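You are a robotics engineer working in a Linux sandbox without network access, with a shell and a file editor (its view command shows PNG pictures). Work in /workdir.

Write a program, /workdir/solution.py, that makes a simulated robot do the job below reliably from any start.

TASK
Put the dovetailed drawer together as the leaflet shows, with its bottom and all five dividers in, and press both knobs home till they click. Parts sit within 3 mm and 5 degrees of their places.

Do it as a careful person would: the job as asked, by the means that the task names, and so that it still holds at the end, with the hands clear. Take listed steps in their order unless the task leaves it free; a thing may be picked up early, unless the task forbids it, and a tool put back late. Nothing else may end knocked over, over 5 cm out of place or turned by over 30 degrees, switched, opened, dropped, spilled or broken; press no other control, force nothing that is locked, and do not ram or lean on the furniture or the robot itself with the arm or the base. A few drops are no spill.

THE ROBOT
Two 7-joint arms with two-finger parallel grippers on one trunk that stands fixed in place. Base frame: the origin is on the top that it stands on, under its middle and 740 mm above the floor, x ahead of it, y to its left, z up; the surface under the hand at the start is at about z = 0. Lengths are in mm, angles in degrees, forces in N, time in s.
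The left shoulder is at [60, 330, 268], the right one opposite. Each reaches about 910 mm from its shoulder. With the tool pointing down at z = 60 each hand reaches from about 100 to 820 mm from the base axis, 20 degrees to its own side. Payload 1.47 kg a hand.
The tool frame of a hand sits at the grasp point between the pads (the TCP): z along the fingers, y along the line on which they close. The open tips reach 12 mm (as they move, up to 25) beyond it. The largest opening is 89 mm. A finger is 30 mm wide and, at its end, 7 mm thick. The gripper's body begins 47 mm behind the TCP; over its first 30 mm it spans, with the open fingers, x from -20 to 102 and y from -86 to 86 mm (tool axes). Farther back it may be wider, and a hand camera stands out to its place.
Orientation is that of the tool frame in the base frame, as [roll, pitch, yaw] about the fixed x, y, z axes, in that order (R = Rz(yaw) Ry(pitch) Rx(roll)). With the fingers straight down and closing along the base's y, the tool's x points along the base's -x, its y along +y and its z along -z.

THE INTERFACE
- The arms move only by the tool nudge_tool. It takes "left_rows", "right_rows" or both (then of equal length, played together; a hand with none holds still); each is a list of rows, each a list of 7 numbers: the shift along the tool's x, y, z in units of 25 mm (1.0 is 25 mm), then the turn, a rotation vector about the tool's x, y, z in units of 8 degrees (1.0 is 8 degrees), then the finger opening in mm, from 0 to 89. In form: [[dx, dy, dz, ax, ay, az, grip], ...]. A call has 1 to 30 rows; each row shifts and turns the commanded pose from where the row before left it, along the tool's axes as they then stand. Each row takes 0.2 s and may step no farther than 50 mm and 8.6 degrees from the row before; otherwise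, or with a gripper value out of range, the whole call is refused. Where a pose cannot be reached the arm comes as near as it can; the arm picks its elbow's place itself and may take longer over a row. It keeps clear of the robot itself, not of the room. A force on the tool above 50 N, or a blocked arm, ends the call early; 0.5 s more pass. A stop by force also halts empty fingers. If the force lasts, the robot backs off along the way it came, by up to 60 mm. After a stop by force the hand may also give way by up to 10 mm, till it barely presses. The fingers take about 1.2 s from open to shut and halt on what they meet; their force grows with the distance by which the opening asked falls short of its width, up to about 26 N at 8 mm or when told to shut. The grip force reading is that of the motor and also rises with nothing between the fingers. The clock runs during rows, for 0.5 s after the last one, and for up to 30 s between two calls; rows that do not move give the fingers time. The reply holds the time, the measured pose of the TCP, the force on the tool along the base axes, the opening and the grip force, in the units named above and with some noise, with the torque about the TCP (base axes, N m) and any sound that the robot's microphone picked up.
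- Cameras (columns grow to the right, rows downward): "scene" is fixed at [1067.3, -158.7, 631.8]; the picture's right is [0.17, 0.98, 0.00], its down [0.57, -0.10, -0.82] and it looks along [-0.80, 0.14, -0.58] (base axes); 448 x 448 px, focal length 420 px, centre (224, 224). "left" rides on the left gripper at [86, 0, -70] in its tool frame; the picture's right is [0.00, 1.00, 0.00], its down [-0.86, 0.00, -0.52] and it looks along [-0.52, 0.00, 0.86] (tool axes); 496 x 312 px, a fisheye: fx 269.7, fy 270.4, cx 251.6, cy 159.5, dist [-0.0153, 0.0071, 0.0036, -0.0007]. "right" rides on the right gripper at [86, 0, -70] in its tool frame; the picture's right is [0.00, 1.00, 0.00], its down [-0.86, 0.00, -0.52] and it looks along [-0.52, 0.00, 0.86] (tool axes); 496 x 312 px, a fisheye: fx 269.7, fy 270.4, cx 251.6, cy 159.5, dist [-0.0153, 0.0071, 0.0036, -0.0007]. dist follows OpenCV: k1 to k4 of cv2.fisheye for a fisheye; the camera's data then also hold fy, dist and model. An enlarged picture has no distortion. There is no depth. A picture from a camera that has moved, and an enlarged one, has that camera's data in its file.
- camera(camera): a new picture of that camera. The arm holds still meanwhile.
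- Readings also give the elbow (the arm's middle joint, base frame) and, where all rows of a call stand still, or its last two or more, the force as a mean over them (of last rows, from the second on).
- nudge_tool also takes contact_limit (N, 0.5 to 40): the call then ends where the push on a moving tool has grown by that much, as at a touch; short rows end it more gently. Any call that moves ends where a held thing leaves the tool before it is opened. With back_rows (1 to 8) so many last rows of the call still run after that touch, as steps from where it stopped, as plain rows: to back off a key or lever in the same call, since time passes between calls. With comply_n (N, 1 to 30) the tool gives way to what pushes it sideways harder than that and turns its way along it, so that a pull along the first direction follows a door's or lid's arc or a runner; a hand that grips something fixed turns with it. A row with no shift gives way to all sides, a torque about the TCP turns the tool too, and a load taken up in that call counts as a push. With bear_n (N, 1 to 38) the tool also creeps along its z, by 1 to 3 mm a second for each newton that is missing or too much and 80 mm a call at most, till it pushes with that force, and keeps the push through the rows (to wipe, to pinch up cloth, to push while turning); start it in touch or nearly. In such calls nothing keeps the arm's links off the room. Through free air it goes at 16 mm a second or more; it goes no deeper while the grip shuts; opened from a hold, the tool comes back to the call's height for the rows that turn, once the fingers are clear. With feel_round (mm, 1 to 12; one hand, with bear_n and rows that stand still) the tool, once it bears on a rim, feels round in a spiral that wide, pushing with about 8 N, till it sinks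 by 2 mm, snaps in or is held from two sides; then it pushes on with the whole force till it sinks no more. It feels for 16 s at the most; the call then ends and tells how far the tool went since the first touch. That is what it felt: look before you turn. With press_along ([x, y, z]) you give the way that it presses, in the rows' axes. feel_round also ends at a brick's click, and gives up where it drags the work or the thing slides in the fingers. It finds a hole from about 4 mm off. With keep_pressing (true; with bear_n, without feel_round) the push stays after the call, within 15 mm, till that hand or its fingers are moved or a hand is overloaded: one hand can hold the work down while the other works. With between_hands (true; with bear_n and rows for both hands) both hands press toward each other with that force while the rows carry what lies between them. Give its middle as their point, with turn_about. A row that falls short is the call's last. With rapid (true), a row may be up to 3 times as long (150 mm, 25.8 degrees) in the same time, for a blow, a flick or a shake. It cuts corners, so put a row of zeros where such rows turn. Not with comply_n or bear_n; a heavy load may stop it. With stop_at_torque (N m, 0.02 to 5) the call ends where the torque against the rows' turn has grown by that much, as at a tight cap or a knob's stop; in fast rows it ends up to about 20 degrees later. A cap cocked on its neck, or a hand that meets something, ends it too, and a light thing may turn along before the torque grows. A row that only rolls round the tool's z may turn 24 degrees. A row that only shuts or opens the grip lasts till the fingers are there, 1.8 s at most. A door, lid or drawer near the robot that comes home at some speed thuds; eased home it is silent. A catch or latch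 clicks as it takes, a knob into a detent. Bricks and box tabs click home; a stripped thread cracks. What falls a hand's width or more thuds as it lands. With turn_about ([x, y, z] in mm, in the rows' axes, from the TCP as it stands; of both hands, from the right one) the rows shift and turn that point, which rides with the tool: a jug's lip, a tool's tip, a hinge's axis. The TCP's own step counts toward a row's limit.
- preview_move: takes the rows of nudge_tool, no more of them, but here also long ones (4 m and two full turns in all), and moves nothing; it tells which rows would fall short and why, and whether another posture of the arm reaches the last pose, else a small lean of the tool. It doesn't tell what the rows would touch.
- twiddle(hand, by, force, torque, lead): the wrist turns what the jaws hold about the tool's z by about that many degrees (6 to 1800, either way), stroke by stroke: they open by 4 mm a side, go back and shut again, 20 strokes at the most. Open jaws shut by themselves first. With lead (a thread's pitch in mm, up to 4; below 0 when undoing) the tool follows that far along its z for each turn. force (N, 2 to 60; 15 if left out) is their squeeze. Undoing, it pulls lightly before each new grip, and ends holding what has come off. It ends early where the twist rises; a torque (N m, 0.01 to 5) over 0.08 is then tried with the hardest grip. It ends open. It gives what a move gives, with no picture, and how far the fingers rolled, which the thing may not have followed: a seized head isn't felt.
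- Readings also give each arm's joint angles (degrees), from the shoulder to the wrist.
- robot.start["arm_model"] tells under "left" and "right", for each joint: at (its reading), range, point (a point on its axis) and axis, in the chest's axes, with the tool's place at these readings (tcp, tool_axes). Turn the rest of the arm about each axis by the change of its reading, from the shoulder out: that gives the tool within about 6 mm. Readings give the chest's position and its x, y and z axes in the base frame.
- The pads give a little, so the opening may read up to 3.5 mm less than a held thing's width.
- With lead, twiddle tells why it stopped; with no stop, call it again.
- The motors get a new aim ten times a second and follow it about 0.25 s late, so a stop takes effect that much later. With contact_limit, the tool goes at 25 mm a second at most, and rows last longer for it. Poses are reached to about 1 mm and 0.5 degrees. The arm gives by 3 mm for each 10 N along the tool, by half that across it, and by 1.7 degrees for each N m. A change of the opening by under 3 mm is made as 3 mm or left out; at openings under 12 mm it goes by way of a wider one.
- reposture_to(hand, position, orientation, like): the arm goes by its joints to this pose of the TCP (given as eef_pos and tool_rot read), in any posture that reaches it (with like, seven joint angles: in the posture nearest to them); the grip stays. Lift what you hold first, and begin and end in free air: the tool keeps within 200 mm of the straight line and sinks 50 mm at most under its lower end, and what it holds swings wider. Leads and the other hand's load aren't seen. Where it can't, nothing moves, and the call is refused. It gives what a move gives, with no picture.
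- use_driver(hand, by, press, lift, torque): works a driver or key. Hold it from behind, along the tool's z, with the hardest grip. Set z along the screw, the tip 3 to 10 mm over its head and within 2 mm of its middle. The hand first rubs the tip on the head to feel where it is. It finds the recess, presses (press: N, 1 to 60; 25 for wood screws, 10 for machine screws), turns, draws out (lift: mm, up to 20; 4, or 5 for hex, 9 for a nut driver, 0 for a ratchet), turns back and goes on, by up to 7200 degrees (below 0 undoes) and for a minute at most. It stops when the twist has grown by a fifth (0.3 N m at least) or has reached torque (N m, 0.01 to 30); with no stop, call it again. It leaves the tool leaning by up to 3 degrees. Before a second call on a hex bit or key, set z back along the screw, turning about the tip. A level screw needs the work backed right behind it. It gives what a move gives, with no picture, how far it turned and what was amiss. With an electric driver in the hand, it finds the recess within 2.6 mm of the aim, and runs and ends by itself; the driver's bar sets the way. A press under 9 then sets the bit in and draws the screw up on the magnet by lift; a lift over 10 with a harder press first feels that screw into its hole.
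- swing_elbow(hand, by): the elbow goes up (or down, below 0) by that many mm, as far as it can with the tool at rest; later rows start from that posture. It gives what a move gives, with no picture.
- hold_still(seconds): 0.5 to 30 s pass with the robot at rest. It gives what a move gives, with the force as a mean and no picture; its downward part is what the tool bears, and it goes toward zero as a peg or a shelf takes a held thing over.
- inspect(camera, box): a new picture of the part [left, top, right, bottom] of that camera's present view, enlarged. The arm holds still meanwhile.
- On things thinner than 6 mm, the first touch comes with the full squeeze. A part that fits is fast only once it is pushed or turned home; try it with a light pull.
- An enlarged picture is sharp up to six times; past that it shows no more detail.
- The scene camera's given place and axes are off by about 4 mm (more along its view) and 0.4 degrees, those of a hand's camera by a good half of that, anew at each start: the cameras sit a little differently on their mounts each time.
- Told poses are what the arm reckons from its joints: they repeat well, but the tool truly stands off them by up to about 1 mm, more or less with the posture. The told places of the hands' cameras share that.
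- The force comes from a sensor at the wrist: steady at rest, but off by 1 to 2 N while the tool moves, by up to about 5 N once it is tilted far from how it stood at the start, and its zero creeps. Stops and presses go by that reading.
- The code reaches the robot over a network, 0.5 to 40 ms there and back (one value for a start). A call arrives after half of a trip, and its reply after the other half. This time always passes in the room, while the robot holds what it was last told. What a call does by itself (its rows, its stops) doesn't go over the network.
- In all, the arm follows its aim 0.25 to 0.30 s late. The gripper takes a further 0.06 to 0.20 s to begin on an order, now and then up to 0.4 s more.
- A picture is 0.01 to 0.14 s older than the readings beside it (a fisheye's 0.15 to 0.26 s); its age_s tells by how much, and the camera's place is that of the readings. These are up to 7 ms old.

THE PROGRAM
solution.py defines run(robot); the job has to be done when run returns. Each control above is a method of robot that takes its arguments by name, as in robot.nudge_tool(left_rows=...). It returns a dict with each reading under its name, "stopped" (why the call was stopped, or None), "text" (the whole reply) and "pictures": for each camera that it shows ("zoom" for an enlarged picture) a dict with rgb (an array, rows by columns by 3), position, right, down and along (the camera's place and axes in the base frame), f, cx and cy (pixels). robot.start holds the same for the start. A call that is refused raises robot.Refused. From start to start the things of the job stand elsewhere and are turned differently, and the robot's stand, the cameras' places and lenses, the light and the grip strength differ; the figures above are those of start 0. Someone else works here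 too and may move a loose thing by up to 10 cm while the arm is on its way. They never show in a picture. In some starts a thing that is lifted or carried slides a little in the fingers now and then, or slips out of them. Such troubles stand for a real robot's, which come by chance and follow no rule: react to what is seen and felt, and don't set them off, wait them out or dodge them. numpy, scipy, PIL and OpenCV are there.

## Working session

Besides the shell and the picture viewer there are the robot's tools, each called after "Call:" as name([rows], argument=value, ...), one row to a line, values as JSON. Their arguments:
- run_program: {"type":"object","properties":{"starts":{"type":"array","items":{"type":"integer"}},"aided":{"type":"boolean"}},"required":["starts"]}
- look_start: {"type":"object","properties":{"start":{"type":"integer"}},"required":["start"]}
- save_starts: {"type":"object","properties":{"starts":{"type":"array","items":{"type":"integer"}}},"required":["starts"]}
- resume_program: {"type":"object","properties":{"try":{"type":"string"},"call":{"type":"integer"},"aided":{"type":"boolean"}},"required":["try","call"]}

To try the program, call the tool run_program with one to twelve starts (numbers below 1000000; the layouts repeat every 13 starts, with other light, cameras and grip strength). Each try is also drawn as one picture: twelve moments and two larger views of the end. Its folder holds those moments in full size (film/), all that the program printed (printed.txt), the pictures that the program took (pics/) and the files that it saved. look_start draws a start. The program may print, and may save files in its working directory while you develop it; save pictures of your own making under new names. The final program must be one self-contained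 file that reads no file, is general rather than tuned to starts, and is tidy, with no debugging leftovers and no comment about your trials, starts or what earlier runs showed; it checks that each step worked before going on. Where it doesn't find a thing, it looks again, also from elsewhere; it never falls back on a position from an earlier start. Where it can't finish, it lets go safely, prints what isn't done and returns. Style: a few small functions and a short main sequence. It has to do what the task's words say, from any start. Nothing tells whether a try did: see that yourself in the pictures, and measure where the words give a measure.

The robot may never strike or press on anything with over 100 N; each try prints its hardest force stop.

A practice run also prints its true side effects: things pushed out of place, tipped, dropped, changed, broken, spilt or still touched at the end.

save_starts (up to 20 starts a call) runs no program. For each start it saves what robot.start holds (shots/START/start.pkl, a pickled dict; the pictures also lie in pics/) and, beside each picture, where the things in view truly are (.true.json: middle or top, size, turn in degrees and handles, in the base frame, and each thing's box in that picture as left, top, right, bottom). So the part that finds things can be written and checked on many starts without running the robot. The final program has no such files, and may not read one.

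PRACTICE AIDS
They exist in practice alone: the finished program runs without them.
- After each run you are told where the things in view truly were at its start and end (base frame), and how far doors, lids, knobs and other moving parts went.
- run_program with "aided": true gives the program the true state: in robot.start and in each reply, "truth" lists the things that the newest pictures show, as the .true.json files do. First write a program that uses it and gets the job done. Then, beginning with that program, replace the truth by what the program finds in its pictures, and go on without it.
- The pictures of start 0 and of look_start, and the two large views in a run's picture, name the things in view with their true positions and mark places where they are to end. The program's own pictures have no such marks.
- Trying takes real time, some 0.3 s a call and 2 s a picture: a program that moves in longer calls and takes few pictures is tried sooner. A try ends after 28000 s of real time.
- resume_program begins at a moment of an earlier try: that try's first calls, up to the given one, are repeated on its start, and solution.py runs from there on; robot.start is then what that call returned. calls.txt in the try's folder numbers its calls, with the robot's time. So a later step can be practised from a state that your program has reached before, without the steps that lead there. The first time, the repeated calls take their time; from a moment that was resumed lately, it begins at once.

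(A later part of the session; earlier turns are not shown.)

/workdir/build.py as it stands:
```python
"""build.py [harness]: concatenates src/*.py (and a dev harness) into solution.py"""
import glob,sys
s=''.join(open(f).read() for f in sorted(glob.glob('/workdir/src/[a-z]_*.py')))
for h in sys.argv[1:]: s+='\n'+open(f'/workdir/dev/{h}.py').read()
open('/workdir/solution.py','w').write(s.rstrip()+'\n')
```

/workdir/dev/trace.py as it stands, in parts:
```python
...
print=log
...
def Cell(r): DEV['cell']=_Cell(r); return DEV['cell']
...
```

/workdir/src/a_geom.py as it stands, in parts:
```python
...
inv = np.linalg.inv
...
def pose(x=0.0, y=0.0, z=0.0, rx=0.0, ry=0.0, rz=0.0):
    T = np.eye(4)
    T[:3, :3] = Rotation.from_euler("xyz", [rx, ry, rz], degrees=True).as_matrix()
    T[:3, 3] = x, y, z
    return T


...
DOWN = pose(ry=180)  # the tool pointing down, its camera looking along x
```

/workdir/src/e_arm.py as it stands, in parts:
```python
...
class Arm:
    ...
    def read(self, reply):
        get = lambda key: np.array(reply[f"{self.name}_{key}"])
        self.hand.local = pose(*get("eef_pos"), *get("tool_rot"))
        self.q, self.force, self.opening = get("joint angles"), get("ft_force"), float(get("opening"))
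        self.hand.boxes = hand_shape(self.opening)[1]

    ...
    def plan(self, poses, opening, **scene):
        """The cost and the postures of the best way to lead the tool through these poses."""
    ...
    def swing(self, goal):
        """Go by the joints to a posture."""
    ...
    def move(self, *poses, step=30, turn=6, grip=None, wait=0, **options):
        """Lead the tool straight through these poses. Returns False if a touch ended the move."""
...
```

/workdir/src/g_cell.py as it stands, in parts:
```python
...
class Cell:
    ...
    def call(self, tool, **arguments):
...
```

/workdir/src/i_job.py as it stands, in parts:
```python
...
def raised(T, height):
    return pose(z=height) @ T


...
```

```bash
cd /workdir; grep -vE "nudge|repos" runs/016_start9/log.txt | cut -c1-200 | head -150
```

```text
0 0s >> take_stock
80 115s << take_stock 
80 115s >> choose_site
80 115s << choose_site 
80 115s >> stand_front
80 115s >> pick left front
89 154s FIT#0 3 views; front: moved [-0.7 -0.6  0.3  0.   0.  -0.1];
89 154s        front 0.99 err [-0.1 -1.1  0.3] yaw -0.2 tilt 90
94 156s FIT#1 3 views; front: moved [ 0.2 -0.  -0.   0.   0.   0. ];
94 156s        front 1.00 err [ 0.  -1.2  0.3] yaw -0.2 tilt 90
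103 167s << pick left front True
103 167s >> put_down left
109 172s FIT#2 3 views; front: moved [0.9 1.9 0.  0.2 0.2 0.1];
109 172s        front 0.99 err [-0.4 -1.4  0.1] yaw -0.0 tilt 90
117 180s FIT#3 3 views; front: moved [-0.3  0.5  0.2 -0.   0.   0. ];
117 180s        front 0.99 err [ 0.1 -1.3  0.2] yaw 0.0 tilt 90
117 180s << put_down left 
117 180s << stand_front 
117 180s >> drop_in left side
117 180s >> pick right left side
128 194s FIT#4 3 views; left side: moved [ 0.4  0.1 -0.  -0.   0.   0.1];
128 194s        left side 0.92 err [ 0.3 -0.6 -0. ] yaw 0.3 tilt 0
133 196s FIT#5 3 views; left side: moved [ 0.2  0.2 -0.1  0.   0.  -0. ];
133 196s        left side 0.87 err [ 0.5 -0.4 -0.1] yaw 0.3 tilt 0
142 207s << pick right left side True
146 214s >> insert right
148 215s FIT#6 1 views; drawer: moved [-0.2  1.7 -0.1  0.   0.   0.2]; left side: moved [ 0.  -0.5 -0.1 -0.  -0.1 -0.2];
148 215s        front 0.98 err [-0.1  0.4  0.2] yaw 0.2 tilt 90
148 215s        left side 0.77 err [ 0.7  0.1 -0.5] yaw 0.1 tilt 0
153 217s FIT#7 3 views; drawer: moved [ 0.2  0.4  0.2  0.   0.  -0.1]; left side: moved [-0.1  0.   0.2 -0.1 -0.1 -0. ];
153 217s        front 0.89 err [0.1 0.8 0.3] yaw 0.1 tilt 90
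153 217s        left side 0.63 err [ 1.1 -0.9 -0.9] yaw 0.1 tilt 0
161 222s FIT#8 3 views; drawer: moved [-0.1 -0.1  0.1  0.   0.   0. ]; left side: moved [ 0. -0.  0. -0.  0.  0.];
161 222s        front 0.92 err [-0.   0.8  0.4] yaw 0.1 tilt 90
161 222s        left side 0.65 err [ 0.7 -0.7 -0.9] yaw 0.1 tilt 0
168 236s LEFT left side 0 -0.6 [ 0.1 -0.1  0.6]
168 236s << insert right 
174 239s FIT#9 3 views; drawer: moved [-0.2  0.1  0.2  0.   0.  -0.1]; left side: moved [0.  0.  0.  0.  0.  0.1];
174 239s        front 0.97 err [0.7 0.6 0.6] yaw 0.0 tilt 90
174 239s        left side 0.96 err [ 0.7 -0.   0.6] yaw 0.1 tilt 0
174 239s << drop_in left side 
174 239s >> drop_in right side
174 239s >> pick right right side
182 246s FIT#10 3 views; right side: moved [ 0.4 -0.1 -0.3 -0.   0.   0. ];
182 246s        right side 0.90 err [-0.2 -0.1 -0.3] yaw -0.1 tilt 0
187 248s FIT#11 3 views; right side: moved [ 0.5  0.2  0.1  0.   0.  -0. ];
187 248s        right side 0.89 err [ 0.3  0.1 -0.2] yaw -0.1 tilt 0
196 259s << pick right right side True
198 262s >> insert right
200 263s FIT#12 1 views; drawer: moved [-0.1 -0.3  0.   0.   0.  -0. ]; left side: moved [-0.   0.   0.   0.   0.  -0.2]; right side: moved [ 0.3 -0.4 -0.1  0.   0.  -0.1];
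200 263s        front 0.99 err [0.6 0.3 0.6] yaw -0.0 tilt 90
200 263s        left side 0.97 err [ 0.4 -0.3  0.6] yaw -0.2 tilt 0
200 263s        right side 0.75 err [ 0.2 -0.9 -0.5] yaw 0.2 tilt 0
205 266s FIT#13 3 views; drawer: moved [-0.5  0.3 -0.6  0.   0.   0. ]; left side: moved [0. 0. 0. 0. 0. 0.]; right side: moved [-0.2 -0.1  0.2  0.1 -0.2  0. ];
205 266s        front 0.92 err [0.1 0.5 0. ] yaw 0.0 tilt 90
205 266s        left side 0.96 err [0.7 0.3 0. ] yaw -0.1 tilt 0
205 266s        right side 0.61 err [ 0.8 -0.1 -0.7] yaw 0.2 tilt 0
213 270s FIT#14 3 views; drawer: moved [ 0.   0.1  0.1  0.   0.  -0. ]; left side: moved [0.  0.  0.  0.  0.  0.2]; right side: moved [-0.  -0.   0.   0.1 -0.   0.1];
213 270s        front 0.91 err [0.2 0.6 0.1] yaw -0.0 tilt 90
213 270s        left side 0.97 err [0.8 0.5 0.1] yaw 0.0 tilt 0
213 270s        right side 0.62 err [0.4 0.1 0. ] yaw 0.6 tilt 0
220 283s LEFT right side 0 -0.3 [0.8 0.  0.2]
220 283s << insert right 
226 287s FIT#15 3 views; drawer: moved [-0.8 -0.2 -0.1  0.   0.  -0.2]; left side: moved [ 0.   0.   0.   0.   0.  -0.3]; right side: moved [ 0.  -0.   0.   0.   0.   0.1];
226 287s        front 0.98 err [ 0.3  0.2 -0.1] yaw -0.2 tilt 90
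226 287s        left side 0.97 err [ 0.7 -0.3 -0.1] yaw -0.4 tilt 0
226 287s        right side 0.96 err [ 0.7 -0.3 -0.1] yaw -0.0 tilt 0
226 287s << drop_in right side 
226 287s >> slide_in_bottom
226 287s >> pick right bottom
234 296s FIT#16 3 views; bottom: moved [ 1.3  0.5 -0.2  2.7  0.   0.2];
234 296s        bottom 0.71 err [ 1.1 -0.4 -0.8] yaw 0.1 tilt 93
239 298s FIT#17 3 views; bottom: moved [-0.3  1.9 -0.2  0.7  0.  -0.1];
239 298s        bottom 0.99 err [ 0.8  0.7 -1. ] yaw 0.0 tilt 93
248 308s << pick right bottom True
257 324s FIT#18 1 views; drawer: moved [-0.5 -2.1 -0.1  0.   0.  -0.1]; left side: moved [ 0.  -0.   0.   0.   0.  -0.1]; right side: moved [0.  0.  0.  0.  0.  0.3];
257 324s        front 0.99 err [-0.2 -1.9 -0.2] yaw -0.3 tilt 90
257 324s        left side 0.94 err [-1.2 -0.2 -0.2] yaw -0.7 tilt 0
257 324s        right side 0.89 err [-1.6  0.5 -0.2] yaw 0.2 tilt 0
265 337s >> insert right
267 338s FIT#19 1 views; drawer: moved [ 1.7  0.4 -1.6  0.   0.  -0.3]; left side: moved [ 0.  -0.   0.   0.   0.   0.2]; right side: moved [-0.   0.   0.   0.   0.  -0.3]; bottom: moved [-0.4 -0.5 -1
267 338s        front 0.84 err [ 1.   0.7 -1.6] yaw -0.3 tilt 130
267 338s        left side 0.70 err [ 0.3 -1.1  0.7] yaw -0.7 tilt 38
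267 338s        right side 0.86 err [-0.2 -1.   1. ] yaw -0.1 tilt 38
267 338s        bottom 1.00 err [0.7 0.1 0.6] yaw 0.3 tilt 140
272 340s FIT#20 3 views; drawer: moved [-0.1  0.6  1.5  0.   0.   0.3]; left side: moved [-0.   0.   0.   0.   0.   0.2]; right side: moved [ 0.   0.   0.   0.   0.  -0.2]; bottom: moved [ 0.  -0.1 -0
272 340s        front 0.96 err [ 1.1  1.  -0.2] yaw -0.1 tilt 130
272 340s        left side 0.80 err [ 0.1 -0.6  2. ] yaw -0.0 tilt 38
272 340s        right side 0.77 err [ 0.9 -0.   2.4] yaw 0.1 tilt 38
272 340s        bottom 0.96 err [ 0.6 -0.7  0.8] yaw 0.7 tilt 140
277 342s FIT#21 3 views; drawer: moved [-0.2  1.5 -0.5  0.   0.   0.5]; left side: moved [ 0.  -0.   0.   0.   0.  -0.8]; right side: moved [ 0.   0.   0.   0.   0.  -0.6]; bottom: moved [ 0.   0.  -0
277 342s        front 0.90 err [ 0.2  2.5 -0.9] yaw 0.2 tilt 130
277 342s        left side 0.66 err [ 0.6 -1.   1.4] yaw -0.5 tilt 38
277 342s        right side 0.74 err [ 3.  -0.1  1.8] yaw -0.1 tilt 38
277 342s        bottom 0.96 err [ 0.8 -1.   1.6] yaw 0.8 tilt 140
282 348s LEFT bottom 0 142.6 [ 0.9 -0.1 -0.2]
287 350s FIT#22 3 views; drawer: moved [-0.3  1.5 -0.   0.   0.   0.5]; left side: moved [ 0.  -0.   0.   0.   0.  -0.8]; right side: moved [-0.  -0.   0.   0.   0.  -0.4]; bottom: moved [-0. -0. -0. 
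287 350s        front 0.93 err [ 0.4  4.2 -1.5] yaw 0.6 tilt 129
287 350s        left side 0.64 err [ 1.9 -1.3  2. ] yaw -0.9 tilt 38
287 350s        right side 0.62 err [ 5.1 -0.4  4.5] yaw 0.0 tilt 38
287 350s        bottom 0.96 err [ 0.7 -0.6  1.6] yaw -0.1 tilt 141
295 355s FIT#23 3 views; drawer: moved [-0.1 -1.3  0.3  0.   0.  -0. ]; left side: moved [-0.  -0.   0.   0.   0.   0.5]; right side: moved [-0. -0.  0.  0.  0.  0.]; bottom: moved [ 0.  -0.  -0.1 -0.
295 355s        front 0.91 err [ 0.4  2.8 -1.1] yaw 0.6 tilt 129
295 355s        left side 0.67 err [ 0.5 -0.7  2.4] yaw -0.3 tilt 38
295 355s        right side 0.57 err [ 4.4 -0.7  4.3] yaw 0.0 tilt 38
295 355s        bottom 0.96 err [ 0.1 -0.3  1.4] yaw -0.1 tilt 140
300 360s LEFT bottom 1 142.9 [ 0.7 -0.6  0.1]
305 362s FIT#24 3 views; drawer: moved [-0.  -0.8  0.2  0.   0.   0. ]; left side: moved [0.  0.  0.  0.  0.  0.3]; right side: moved [ 0. -0.  0.  0.  0. -0.]; bottom: moved [ 0.   0.  -0.1 -0.  -0. 
305 362s        front 0.89 err [ 0.3  1.6 -0.5] yaw 0.9 tilt 129
305 362s        left side 0.58 err [-0.9 -0.1  3.1] yaw 0.2 tilt 38
305 362s        right side 0.58 err [ 4.1 -0.4  5.1] yaw 0.1 tilt 37
305 362s        bottom 0.98 err [ 0.7 -0.7  1.1] yaw 0.7 tilt 141
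313 367s FIT#25 3 views; drawer: moved [ 0.2 -0.3 -0.   0.   0.  -0.1]; left side: moved [-0.  -0.   0.   0.   0.   0.4]; right side: moved [-0.   0.   0.   0.   0.   0.1]; bottom: moved [-0.  -0.   0
313 367s        front 0.94 err [ 0.5  1.2 -0.5] yaw 0.8 tilt 129
313 367s        left side 0.72 err [-1.1  0.1  3.1] yaw 0.6 tilt 37
313 367s        right side 0.54 err [ 3.5 -0.6  5.1] yaw 0.2 tilt 37
313 367s        bottom 0.98 err [ 0.5 -0.9  2. ] yaw 0.8 tilt 141
318 372s LEFT bottom 2 143.8 [ 0.4 -0.6  0.3]
323 374s FIT#26 3 views; drawer: moved [ 0.2  0.7 -0.   0.   0.  -0.1]; left side: moved [-0.   0.   0.   0.   0.  -0.3]; right side: moved [ 0. -0.  0.  0.  0.  0.]; bottom: moved [ 0. -0. -0. -0. -0
323 374s        front 0.90 err [ 0.6  2.7 -1. ] yaw 0.9 tilt 129
323 374s        left side 0.71 err [ 0.1 -0.   4.1] yaw 0.3 tilt 37
323 374s        right side 0.55 err [ 4.3 -0.3  4.8] yaw 0.3 tilt 37
323 374s        bottom 0.94 err [ 0.4 -0.3  1.5] yaw 0.6 tilt 140
331 379s FIT#27 3 views; drawer: moved [-0.1  0.8 -0.5  0.   0.   0.3]; left side: moved [ 0.  -0.   0.   0.   0.  -0.6]; right side: moved [ 0.  -0.   0.   0.   0.  -0.3]; bottom: moved [-0.   0.   0
331 379s        front 0.93 err [ 0.5  3.5 -1.6] yaw 1.1 tilt 129
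331 379s        left side 0.54 err [ 0.5 -0.3  3.5] yaw -0.1 tilt 37
331 379s        right side 0.57 err [4.8 0.1 4.9] yaw 0.2 tilt 37
331 379s        bottom 0.94 err [ 0.8 -0.4  2.4] yaw 0.2 tilt 141
336 384s LEFT bottom 3 142.6 [ 0.8 -0.9  0.7]
341 386s FIT#28 3 views; drawer: moved [ 0.1 -0.3  0.9  0.   0.  -0. ]; left side: moved [ 0.  -0.   0.   0.   0.   0.2]; right side: moved [-0.   0.   0.   0.   0.   0.1]; bottom: moved [-0.   0.   0
341 386s        front 0.84 err [ 0.5  3.  -0.5] yaw 1.3 tilt 129
341 386s        left side 0.73 err [ 0.6 -0.3  4.2] yaw 0.2 tilt 37
341 386s        right side 0.55 err [4.5 0.2 5.5] yaw 0.4 tilt 37
341 386s        bottom 0.98 err [ 0.4 -0.1  1.5] yaw 0.2 tilt 141
349 391s FIT#29 3 views; drawer: moved [ 0.1 -0.5 -0.1  0.   0.  -0. ]; left side: moved [0.  0.  0.  0.  0.  0.3]; right side: moved [ 0. -0.  0.  0.  0.  0.]; bottom: moved [ 0.  0.  0. -0.  0.  0.]
349 391s        front 0.88 err [ 0.6  2.4 -0.5] yaw 1.3 tilt 129
349 391s        left side 0.66 err [ 0.1 -0.1  4.2] yaw 0.5 tilt 37
349 391s        right side 0.54 err [3.8 0.1 5.5] yaw 0.4 tilt 37
349 391s        bottom 0.94 err [ 0.5 -0.3  1.8] yaw 0.2 tilt 141
354 396s LEFT bottom 4 143.3 [ 0.1  0.2 -0.5]
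355 397s ENDED 355 Trouble('the bottom does not go in')
355 397s Traceback (most recent call last):
  File "solution.py", line 1228, in run
    try: _run(DEV['spy'])
         ~~~~^^^^^^^^^^^^
  File "solution.py", line 1165, in run
    slide_in_bottom(cell, kit)
    ~~~~~~~~~~~~~~~^^^^^^^^^^^
  File "solution.py", line 1219, in g
    log('>>',name,*tag); r=f(*a,**k); log('<<',name,*tag,r if isinstance(r,(bool,np.bool_)) else ''); return r
```

View /workdir/runs/016_start9/film.png

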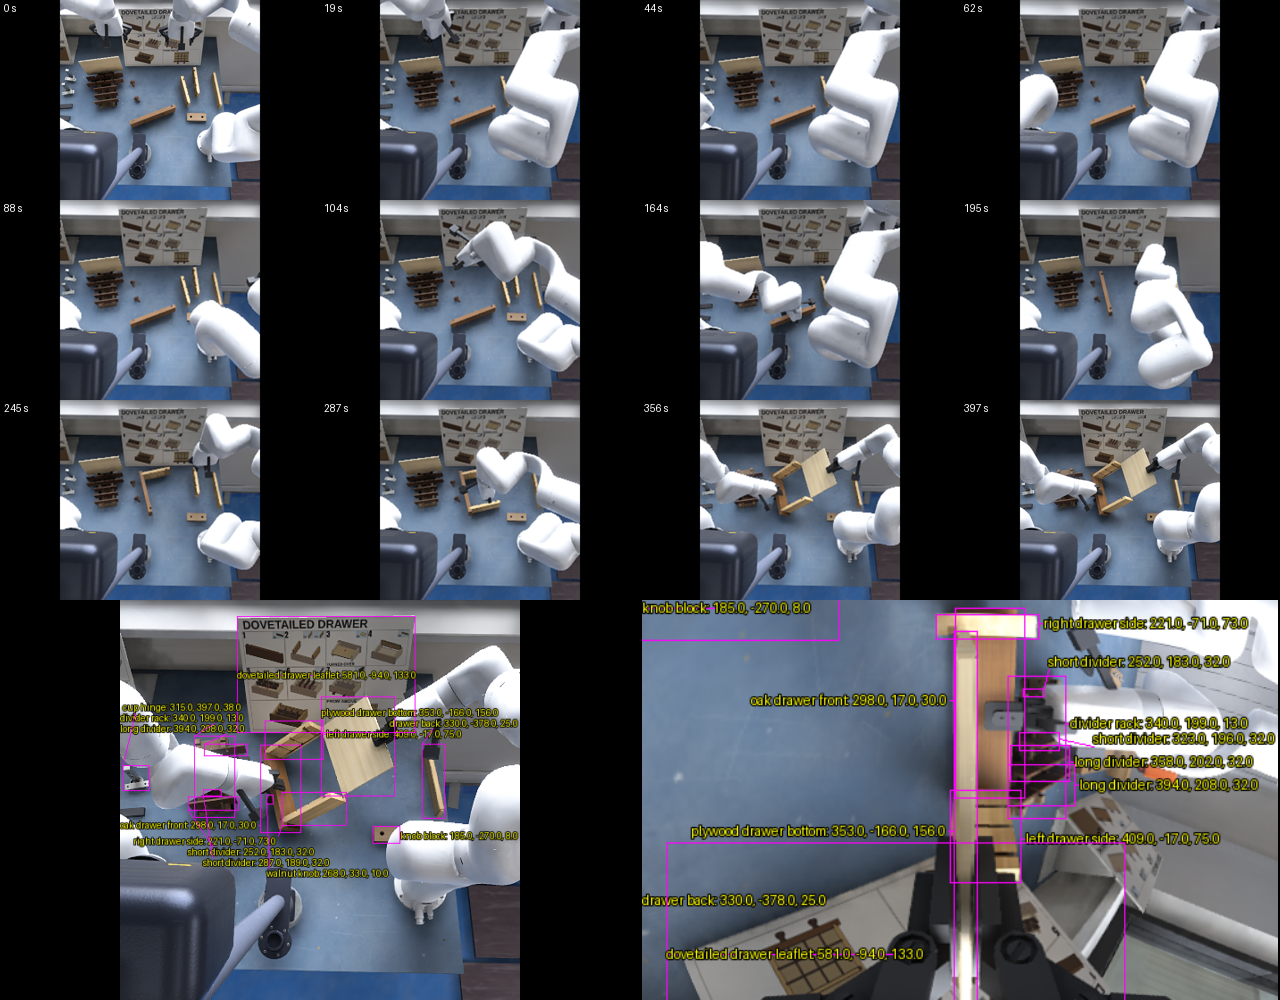

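View /workdir/pics/m2.png

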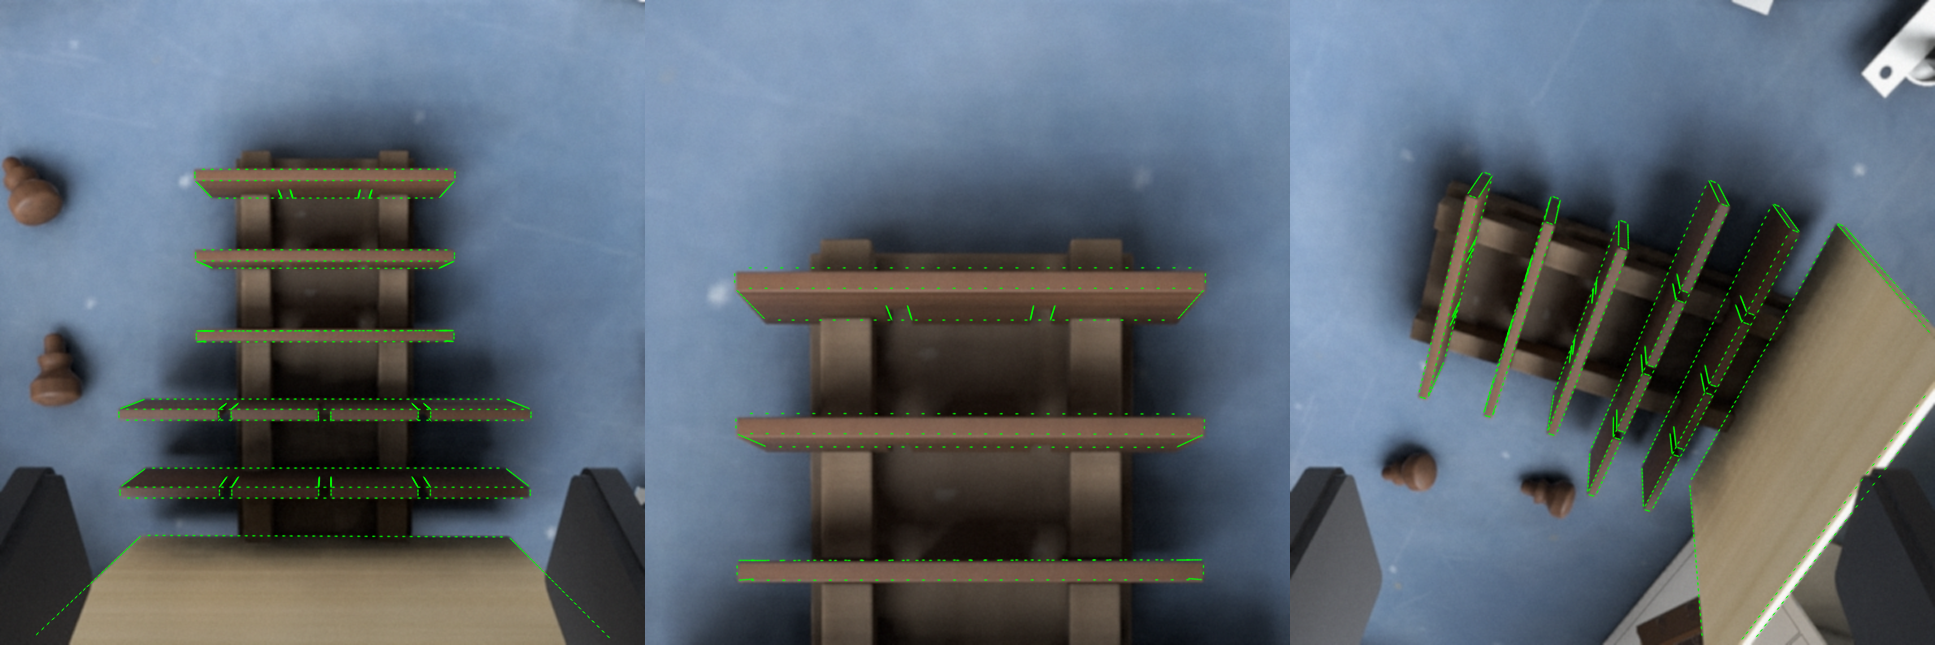

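```bash
cd /workdir && ls runs/016_start9/pics/*.png | xargs -n1 basename | tr '\n' ' '; grep -n "^27[0-3] " runs/016_start9/calls.txt; du -sh runs/016_start9; python3 - <<'E'
from PIL import Image
import glob
fs=sorted(glob.glob('runs/002_start9/pics/*zoom.png'))
W=Image.new('RGB',(5*300,2*300))
for k,f in enumerate(fs[:10]): W.paste(Image.open(f).resize((300,300)),(300*(k%5),300*(k//5)))
W.save('pics/m.png')
E
```

```text
000_left.png 000_right.png 000_scene.png 003_left.png 006_right.png 022_left.png 027_left.png 030_left.png 036_left.png 044_left.png 047_left.png 055_left.png 058_left.png 067_right.png 073_right.png 081_right.png 086_right.png 091_right.png 094_right.png 106_left.png 107_zoom.png 108_zoom.png 112_left.png 113_zoom.png 114_zoom.png 128_left.png 129_zoom.png 130_zoom.png 137_left.png 138_zoom.png 139_zoom.png 149_right.png 150_zoom.png 151_zoom.png 155_right.png 156_zoom.png 157_zoom.png 173_right.png 176_right.png 177_zoom.png 178_zoom.png 185_right.png 186_zoom.png 187_zoom.png 199_right.png 200_zoom.png 201_zoom.png 208_right.png 209_zoom.png 210_zoom.png 213_right.png 214_zoom.png 215_zoom.png 229_right.png 232_right.png 233_zoom.png 234_zoom.png 240_right.png 241_zoom.png 242_zoom.png 255_right.png 256_zoom.png 257_zoom.png 263_right.png 264_zoom.png 265_zoom.png 268_right.png 269_zoom.png 270_zoom.png 290_left.png 301_right.png 304_right.png 305_zoom.png 306_zoom.png 309_right.png 310_zoom.png 311_zoom.png 319_right.png 320_zoom.png 321_zoom.png 327_right.png 328_zoom.png 329_zoom.png 338_right.png 339_zoom.png 340_zoom.png 346_right.png 347_zoom.png 348_zoom.png 356_right.png 357_zoom.png 358_zoom.png 365_right.png 366_zoom.png 367_zoom.png 375_right.png 376_zoom.png 377_zoom.png 383_right.png 384_zoom.png 385_zoom.png 270:270 340.2 s camera
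271:271 340.2 s inspect
272:272 340.3 s inspect
273:273 341.4 s nudge_tool
32M	runs/016_start9
```

View /workdir/pics/m.png

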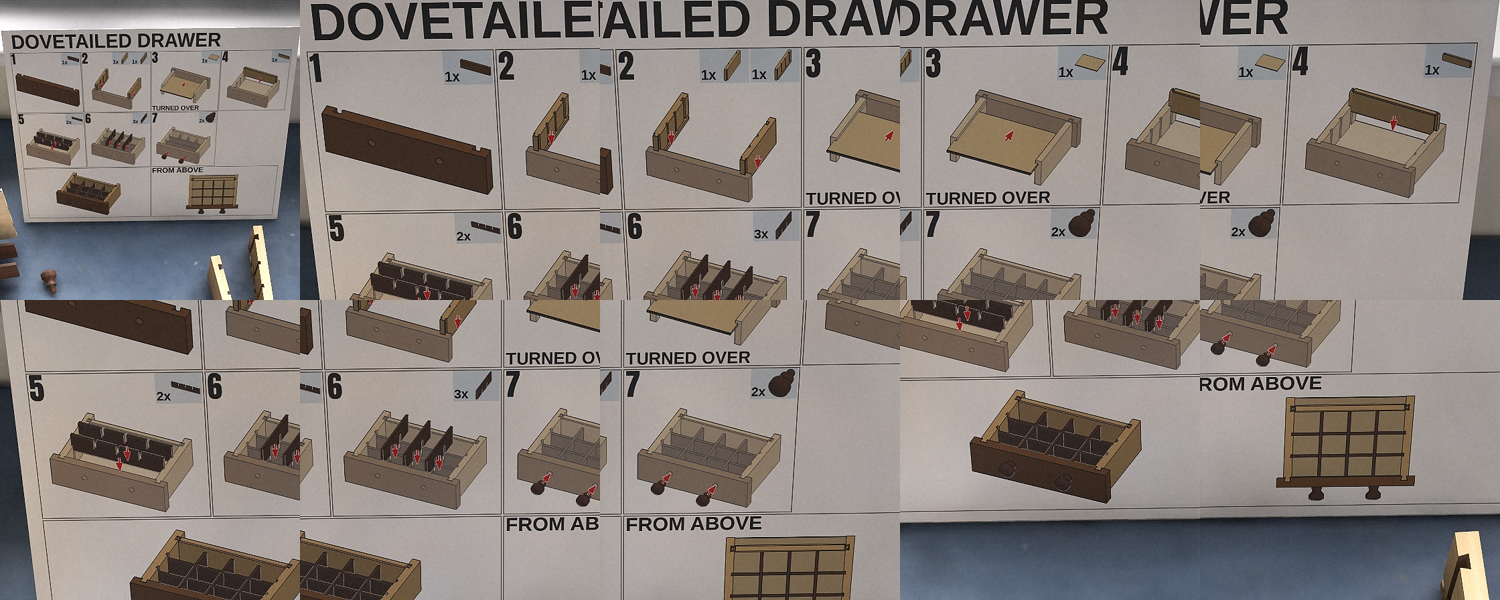

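```bash
cd /workdir && python3 - <<'E'
p='dev/rf.py'; s=open(p).read()
s=s.replace("""Image.open(f"{s.d}/pics/{p['file']}.png")""","""Image.open(s.files[p['file']])""")
s=s.replace("""    def set(s,snap):""","""        calls=[l.split() for l in open(s.d+'/calls.txt')]; shots=[int(c[0]) for c in calls if c[3] in('camera','inspect')]
        fs=sorted((f for f in glob.glob(s.d+'/pics/*.png') if '/000_' not in f),key=lambda f:int(os.path.basename(f).split('_')[0]))
        shots=shots[-len(fs):]; s.files={f"{n:03d}_{os.path.basename(f)[:-4].split('_')[1]}":f for n,f in zip(shots,fs)}
    def set(s,snap):""")
open(p,'w').write(s)
E
python3 dev/rf.py 016_start9 20 7
```

```text
(no output)
```

View /workdir/pics/m.png

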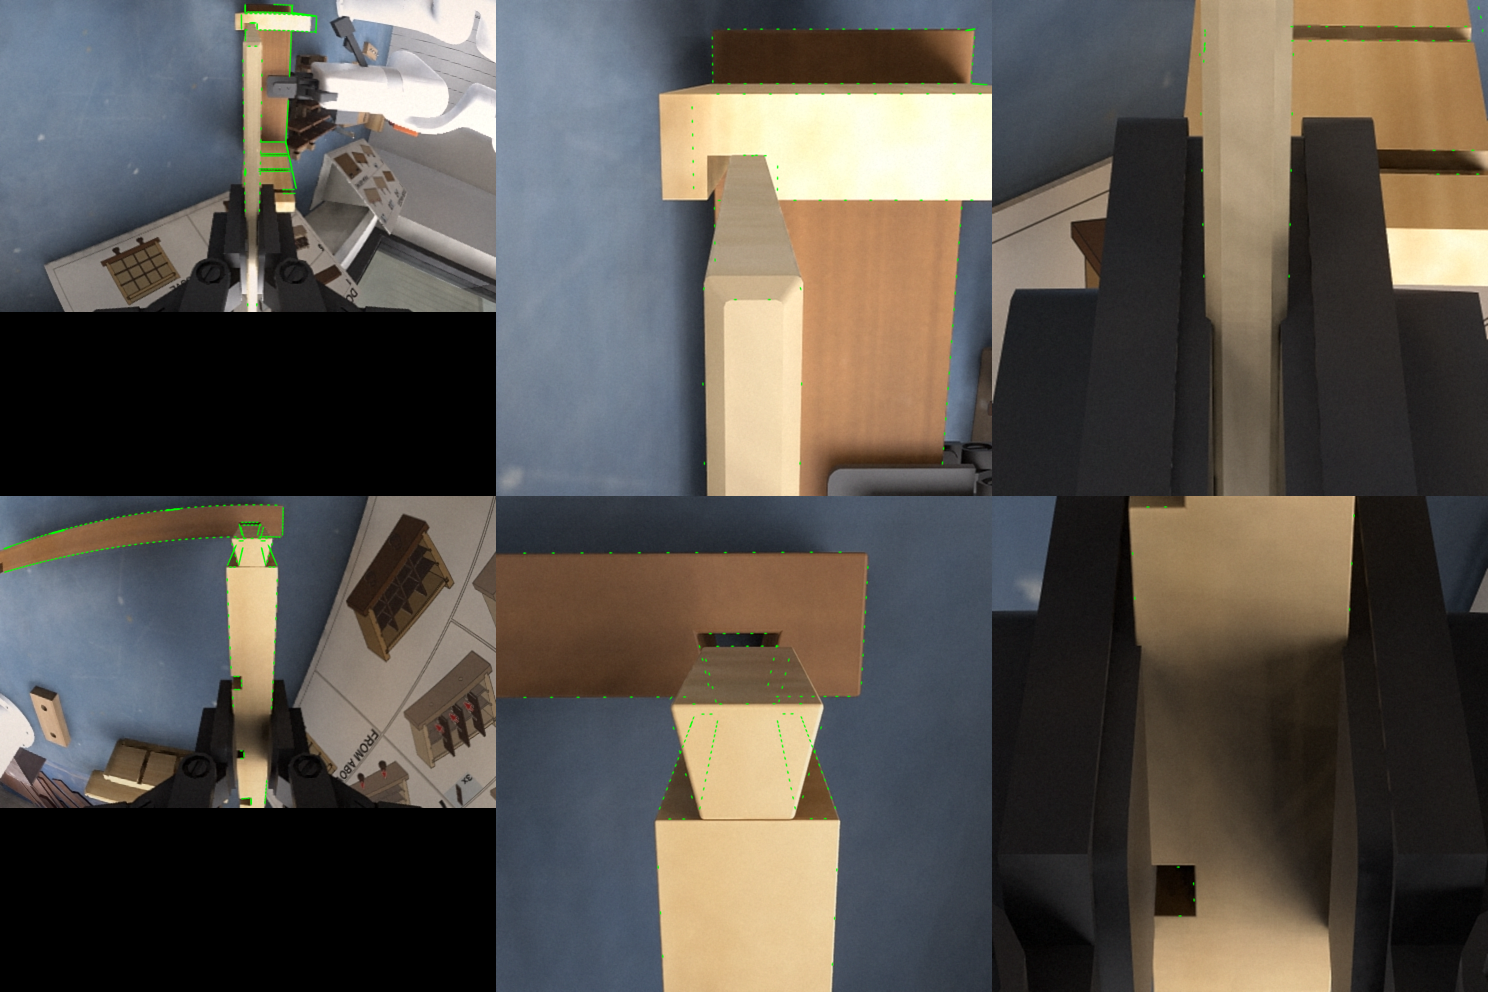

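```bash
cd /workdir && cut -c1-190 runs/016_start26/log.txt | head -30; tail -5 runs/016_start26/calls.txt; sed -n '/^153 /,/^174 /p' runs/016_start9/log.txt | grep nudge | cut -c1-230
```

```text
0 0s >> take_stock
1 2s    nudge r n4 limNone pos [ 444.  -130.3  339.9] rot [-180.     0.1  179.9] F [-0.2  0.1 -0.1] M [-0.01, -0.03, 0.0] o 88.8   
4 4s    nudge l n2 limNone pos [339.7 194.3 340.2] rot [180.    0.1 179.9] F [-0.2 -0.2  0.1] M [0.03, -0.03, 0.0] o 88.8   
7 7s    repos r n0 limNone pos [ 392.6 -167.9  312.4] rot [-166.8    8.2  134.1] F [-0.1  0.   0. ] M [-0.01, -0.01, 0.01] o 88.8   
8 9s    repos r n0 limNone pos [ 350.6 -214.2  302.8] rot [-176.5   32.1   85.8] F [ 0.1  0.2 -0.2] M [-0.02, 0.02, -0.01] o 88.8   
9 10s    repos r n0 limNone pos [ 387.7 -248.2  349.7] rot [159.4  11.8  20.6] F [-0.3  0.1 -0.1] M [-0.03, -0.04, 0.02] o 88.8   
10 12s    repos r n0 limNone pos [ 418.5 -290.3  399.1] rot [165.7 -14.2 -36.8] F [ 0.1  0.2 -0.2] M [-0.04, -0.01, 0.0] o 88.8   
11 14s    repos r n0 limNone pos [ 373.8 -322.1  401.5] rot [-178.3   -9.9 -110.5] F [ 0.  -0.1  0.2] M [0.02, 0.0, -0.01] o 88.8   
12 16s    repos r n0 limNone pos [ 349.7 -330.1  399.5] rot [-180.     0.1  179.9] F [-0.1  0.   0. ] M [0.01, -0.03, 0.0] o 88.8   
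13 18s    repos l n0 limNone pos [390.6  97.3 495.8] rot [-138.8   -6.  -153.6] F [-0.1  0.  -0.1] M [0.0, -0.01, 0.02] o 88.8   
14 19s    repos l n0 limNone pos [465.8  27.3 432.1] rot [-126.1  -34.8 -149.3] F [-0.4  0.3  0.1] M [-0.02, -0.04, 0.07] o 88.8   
15 21s    repos l n0 limNone pos [327.5 237.3 345. ] rot [-179.8  -31.1  -85.6] F [ 0.1 -0.1  0. ] M [0.02, 0.0, 0.01] o 88.8   
18 24s    repos l n0 limNone pos [149.7 230.7 345.6] rot [-179.6  -31.  -121.9] F [-0.4 -0.3  0.2] M [0.03, -0.05, 0.02] o 88.8   
21 28s    repos l n0 limNone pos [318.8  95.6 430.1] rot [176.5 -29.  -76.6] F [-0.2 -0.3 -0.1] M [0.04, -0.02, 0.03] o 88.8   
22 30s    repos l n0 limNone pos [ 229.  -125.5  329.8] rot [150.9  -7.9 -46. ] F [-0.4  0.2  0.3] M [-0.01, -0.06, 0.05] o 88.8   
23 31s    repos l n0 limNone pos [243.1 -51.1 310.8] rot [177.   -5.6 -20.4] F [-0.4 -0.1  0.5] M [0.04, -0.06, 0.01] o 88.8   
24 33s    repos l n0 limNone pos [293.9  -5.7 345.8] rot [179.9 -31.    9.3] F [-0.4 -0.3  0.1] M [0.05, -0.05, 0.02] o 88.8   
27 36s    repos l n0 limNone pos [378.6 -17.9 330.9] rot [179.4 -22.3 -15.3] F [-0.1 -0.1  0.2] M [0.02, 0.0, 0.02] o 88.8   
28 38s    repos l n0 limNone pos [500.9  21.7 346. ] rot [179.8 -31.1 -35.1] F [-0.5 -0.1  0. ] M [0.02, -0.07, 0.04] o 88.8   
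31 41s    repos l n0 limNone pos [495.  210.5 345.3] rot [-180.   -31.2  -15.4] F [-0.4  0.1  0. ] M [-0.01, -0.06, 0.01] o 88.8   
34 45s    repos l n0 limNone pos [311.3 367.7 406.6] rot [-170.9    5.7    3.4] F [-0.3  0.3 -0.1] M [-0.02, -0.04, 0.01] o 88.8   
35 47s    repos l n0 limNone pos [177.5 229.5 484.3] rot [-175.9   50.8   32. ] F [-0.2  0.1  0.5] M [0.01, -0.07, 0.03] o 88.8   
36 47s REFUSED reposture_to it found no way there; nothing moved
36 47s ENDED 36 Trouble('a move was refused: it found no way there; nothing moved')
36 47s Traceback (most recent call last):
  File "solution.py", line 667, in call
    reply = getattr(self.robot, tool)(**arguments)
  File "solution.py", line 1178, in f
    try: r=getattr(s.r,tool)(**a)
           ~~~~~~~~~~~~~~~~~^^^^^
31 40.6 s reposture_to
32 41.7 s hold_still
33 41.7 s camera
34 45.0 s reposture_to
35 47.0 s reposture_to
154 219s    nudge r n1 limNone pos [417.5 -60.6 131.3] rot [-179.8   -0.6  104.9] F [ 0.3 -0.2 -0.4] M [0.03, 0.04, 0.01] o 13.9   
155 219s    nudge r n1 limNone pos [417.2 -60.6 131. ] rot [-179.6   -0.1  104.9] F [ 0.2  0.1 -0.3] M [-0.01, 0.04, 0.01] o 13.9   
156 220s    nudge r n1 limNone pos [417.1 -60.7 131.8] rot [179.8  -0.4 105. ] F [ 0.2  0.2 -0.3] M [-0.03, 0.03, 0.0] o 13.9   
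157 221s    nudge r n1 limNone pos [417.2 -60.6 131.5] rot [-179.6    0.   105. ] F [ 0.5  0.2 -0.6] M [-0.02, 0.08, 0.01] o 13.9   
162 223s    nudge r n1 limNone pos [417.  -60.9 131. ] rot [179.8  -0.4 104.9] F [ 0.5  0.  -0.2] M [0.0, 0.07, 0.0] o 13.9   
163 224s    nudge r n1 limNone pos [417.8 -59.9 131.9] rot [-179.6    0.   104.9] F [ 0.5  0.2 -0.4] M [-0.02, 0.08, 0.01] o 13.9   
164 224s    nudge r n1 limNone pos [416.6 -59.9 131.9] rot [179.8  -0.4 105. ] F [ 0.2  0.  -0.4] M [0.0, 0.03, 0.0] o 13.9   
165 225s    nudge r n1 limNone pos [418.  -60.9 131.6] rot [-179.7   -0.5  104.9] F [ 0.3 -0.4 -0.5] M [0.07, 0.05, 0.01] o 13.9   
166 228s    nudge r n13 lim4 pos [417.6 -60.7 119.7] rot [-179.6   -0.1  105. ] F [ 0.   0.  -0.3] M [0.04, 0.1, 0.04] o 13.9   
167 232s    nudge r n16 lim10 pos [417.8 -60.7  72.9] rot [-179.6    0.   105. ] F [ 0.4  0.1 -0.4] M [-0.01, 0.06, 0.01] o 13.9   
168 236s    nudge r n17 lim8 pos [417.8 -60.7  64.9] rot [-179.6    0.   104.9] F [ 0.1 -0.1  0.6] M [-0.02, 0.04, 0.01] o 13.9 stopped in row 15 (right hand): the force on the tool changed by as much as was asked; the commanded p
169 237s    nudge r n1 limNone pos [417.8 -60.7  64.8] rot [-179.6    0.   104.9] F [ 0.4 -0.1  0.3] M [0.01, 0.06, 0.01] o 26.0   
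170 238s    nudge r n5 limNone pos [417.  -61.  194.2] rot [-179.9   -0.1  104.9] F [ 0.4  0.2 -0.2] M [-0.02, 0.05, 0.0] o 26.0   
```

View /workdir/runs/016_start26/film.png

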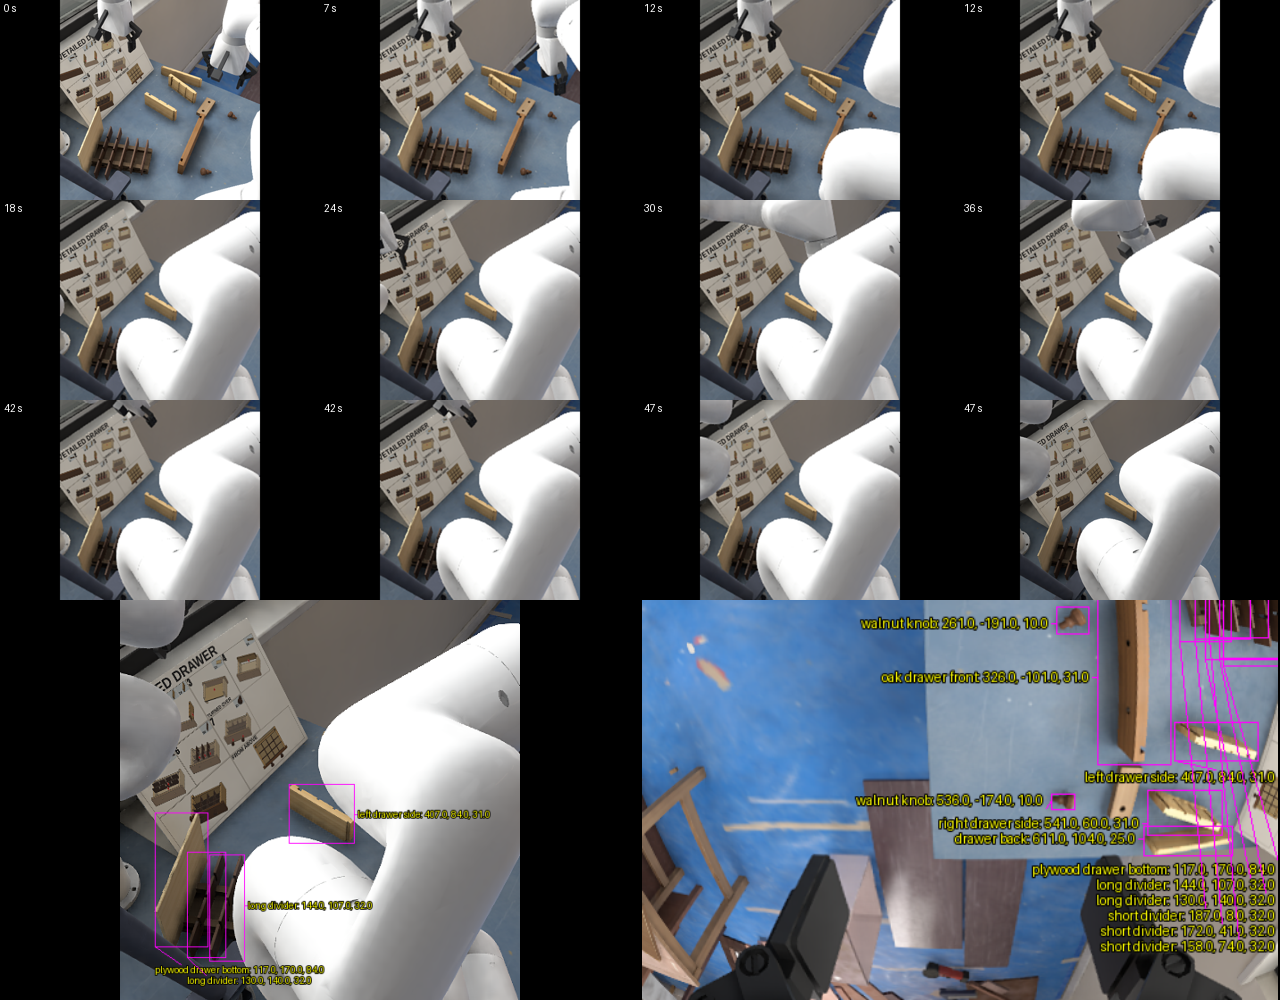

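```bash
cd /workdir && cat > dev/x1.py <<'E'
np.set_printoptions(precision=2, suppress=True, linewidth=200)
def six(T): return np.r_[T[:3,3],Rotation.from_matrix(T[:3,:3]).as_euler('xyz',degrees=True)]
def run(robot):
    c=Cell(robot); a=c.arms[1]; f=open('log.txt','w'); rng=np.random.default_rng(0)
    T=pose(380,-120,330,rz=-75)@DOWN
    a.swing(a.plan([T],89)[1][0])
    def err(tag): print(tag,six(inv(a.aim)@a.hand.local),file=f)
    for run_up,step in((3,15),(8,15),(8,2),(16,4)):
        for k in range(5):
            S=pose(*rng.normal(size=2)*0.6)@T
            a.move(raised(S,run_up),S,step=step); err(f'run {run_up} {step}')
        a.move(raised(S,-6),step=1,contact_limit=5); err('on')
        a.call=c.call('hold_still',seconds=2); err('wait')
    for k in range(6):
        a.move(pose(0.3*k)@T); err('creep')
    for k in range(4):
        S=pose(*rng.normal(size=2)*0.6)@T
        a.move(raised(S,8),S,step=4,wait=6); err('long wait')
E
python3 build.py x1
```

```text
(no output)
```

Call:
run_program(starts=[26], aided=true)

```text
start 26: the program ran to its end; ended at 71 s after 40 calls; force stops 0; side effects: none; picture: runs/017_start26/film.png
truly, at the start (base frame, mm): oak drawer front middle [326.0, -101.0, 31.0], turned 8.0 degrees; left drawer side middle [407.0, 84.0, 31.0], turned -6.0 degrees; right drawer side middle [541.0, 60.0, 31.0], turned -15.0 degrees; drawer back middle [611.0, 104.0, 25.0], turned 95.0 degrees; plywood drawer bottom middle [117.0, 170.0, 84.0], turned 23.0 degrees; long divider middle [144.0, 107.0, 32.0], turned 23.0 degrees; long divider middle [130.0, 140.0, 32.0], turned 23.0 degrees; short divider middle [187.0, 8.0, 32.0], turned 23.0 degrees; short divider middle [172.0, 41.0, 32.0],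 turned 23.0 degrees; short divider middle [158.0, 74.0, 32.0], turned 23.0 degrees; walnut knob middle [536.0, -174.0, 10.0], turned -55.0 degrees; walnut knob middle [261.0, -191.0, 10.0], turned -16.0 degrees; knob block middle [520.0, -65.0, 8.0], turned 0.0 degrees; dovetailed drawer leaflet middle [399.0, 346.0, 133.0], turned -1.0 degrees; divider rack middle [151.0, 91.0, 13.0], turned 23.0 degrees
truly, at the end (base frame, mm): oak drawer front middle [326.0, -101.0, 31.0], turned 8.0 degrees; left drawer side middle [407.0, 84.0, 31.0], turned -6.0 degrees; right drawer side middle [541.0, 60.0, 31.0], turned -15.0 degrees; drawer back middle [611.0, 104.0, 25.0], turned 95.0 degrees; plywood drawer bottom middle [117.0, 170.0, 84.0], turned 23.0 degrees; long divider middle [144.0, 107.0, 32.0], turned 23.0 degrees; long divider middle [130.0, 140.0, 32.0], turned 23.0 degrees; short divider middle [187.0, 8.0, 32.0], turned 23.0 degrees; short divider middle [172.0, 41.0, 32.0], turned 23.0 degrees; short divider middle [158.0, 74.0, 32.0], turned 23.0 degrees; walnut knob middle [536.0, -174.0, 10.0], turned -55.0 degrees; walnut knob middle [261.0, -191.0, 10.0], turned -16.0 degrees; dovetailed drawer leaflet middle [399.0, 346.0, 133.0], turned -1.0 degrees; knob block middle [520.0, -65.0, 8.0], turned 0.0 degrees; divider rack middle [151.0, 91.0, 13.0], turned 23.0 degrees
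```

```bash
cd /workdir && cat runs/017_start26/log.txt
```

```text
run 3 15 [ 0.53  0.27 -0.3  -0.   -0.2  -0.2 ]
run 3 15 [ 0.57 -0.04 -0.1  -0.   -0.2  -0.2 ]
run 3 15 [-0.02  0.02  0.1  -0.   -0.2  -0.2 ]
run 3 15 [ 0.27 -0.12  0.4  -0.   -0.2  -0.2 ]
run 3 15 [-0.34  0.35 -0.3  -0.   -0.2  -0.2 ]
on [-0.37  0.44  0.2  -0.   -0.2  -0.2 ]
wait [-0.37  0.44  0.1  -0.   -0.2  -0.2 ]
run 8 15 [ 0.25  0.14 -0.3  -0.   -0.2  -0.2 ]
run 8 15 [-0.61  0.45 -0.6  -0.1  -0.2  -0.2 ]
run 8 15 [-0.1   0.13 -0.2  -0.   -0.2  -0.2 ]
run 8 15 [-0.09 -0.1  -0.1  -0.   -0.2  -0.2 ]
run 8 15 [-0.11 -0.08  0.3  -0.   -0.2  -0.2 ]
on [ 0.25  0.12  0.1  -0.   -0.2  -0.2 ]
wait [ 0.25  0.12 -0.1  -0.   -0.2  -0.2 ]
run 8 2 [-0.07  0.58 -0.4  -0.   -0.2  -0.2 ]
run 8 2 [-0.01 -0.   -0.6  -0.   -0.2  -0.2 ]
run 8 2 [-0.51  0.13 -0.3  -0.   -0.2  -0.2 ]
run 8 2 [-0.28  0.49 -0.1  -0.   -0.2  -0.2 ]
run 8 2 [-0.71  0.61 -0.4  -0.   -0.2  -0.2 ]
on [-0.77  0.8  -0.7  -0.   -0.2  -0.2 ]
wait [-0.77  0.8  -0.7  -0.   -0.2  -0.2 ]
run 16 4 [-0.81  0.41 -0.7  -0.   -0.2  -0.2 ]
run 16 4 [-0.29  0.23 -0.5  -0.   -0.2  -0.2 ]
run 16 4 [-0.15  0.14 -0.6  -0.   -0.2  -0.2 ]
run 16 4 [-0.24  0.03 -0.4  -0.   -0.2  -0.2 ]
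run 16 4 [-0.47  0.22 -1.2  -0.   -0.2  -0.2 ]
on [-0.57  0.6  -0.1  -0.   -0.2  -0.2 ]
wait [-0.57  0.6  -0.3  -0.   -0.2  -0.2 ]
creep [ 0.07  0.12 -0.7  -0.1  -0.2  -0.2 ]
creep [ 0.12 -0.07 -0.5  -0.   -0.2  -0.2 ]
creep [ 0.2  -0.36 -0.5  -0.   -0.2  -0.2 ]
creep [-0.47  0.6  -0.5  -0.   -0.2  -0.2 ]
creep [-0.27  0.24 -0.6  -0.   -0.2  -0.2 ]
creep [-0.19 -0.05 -0.6  -0.   -0.2  -0.2 ]
long wait [-0.63  0.4  -1.   -0.   -0.2  -0.2 ]
long wait [-0.54  0.57 -0.7  -0.   -0.2  -0.2 ]
long wait [-0.17  0.2  -1.2  -0.   -0.2  -0.2 ]
long wait [-0.5   0.41 -1.1  -0.   -0.2  -0.2 ]
```

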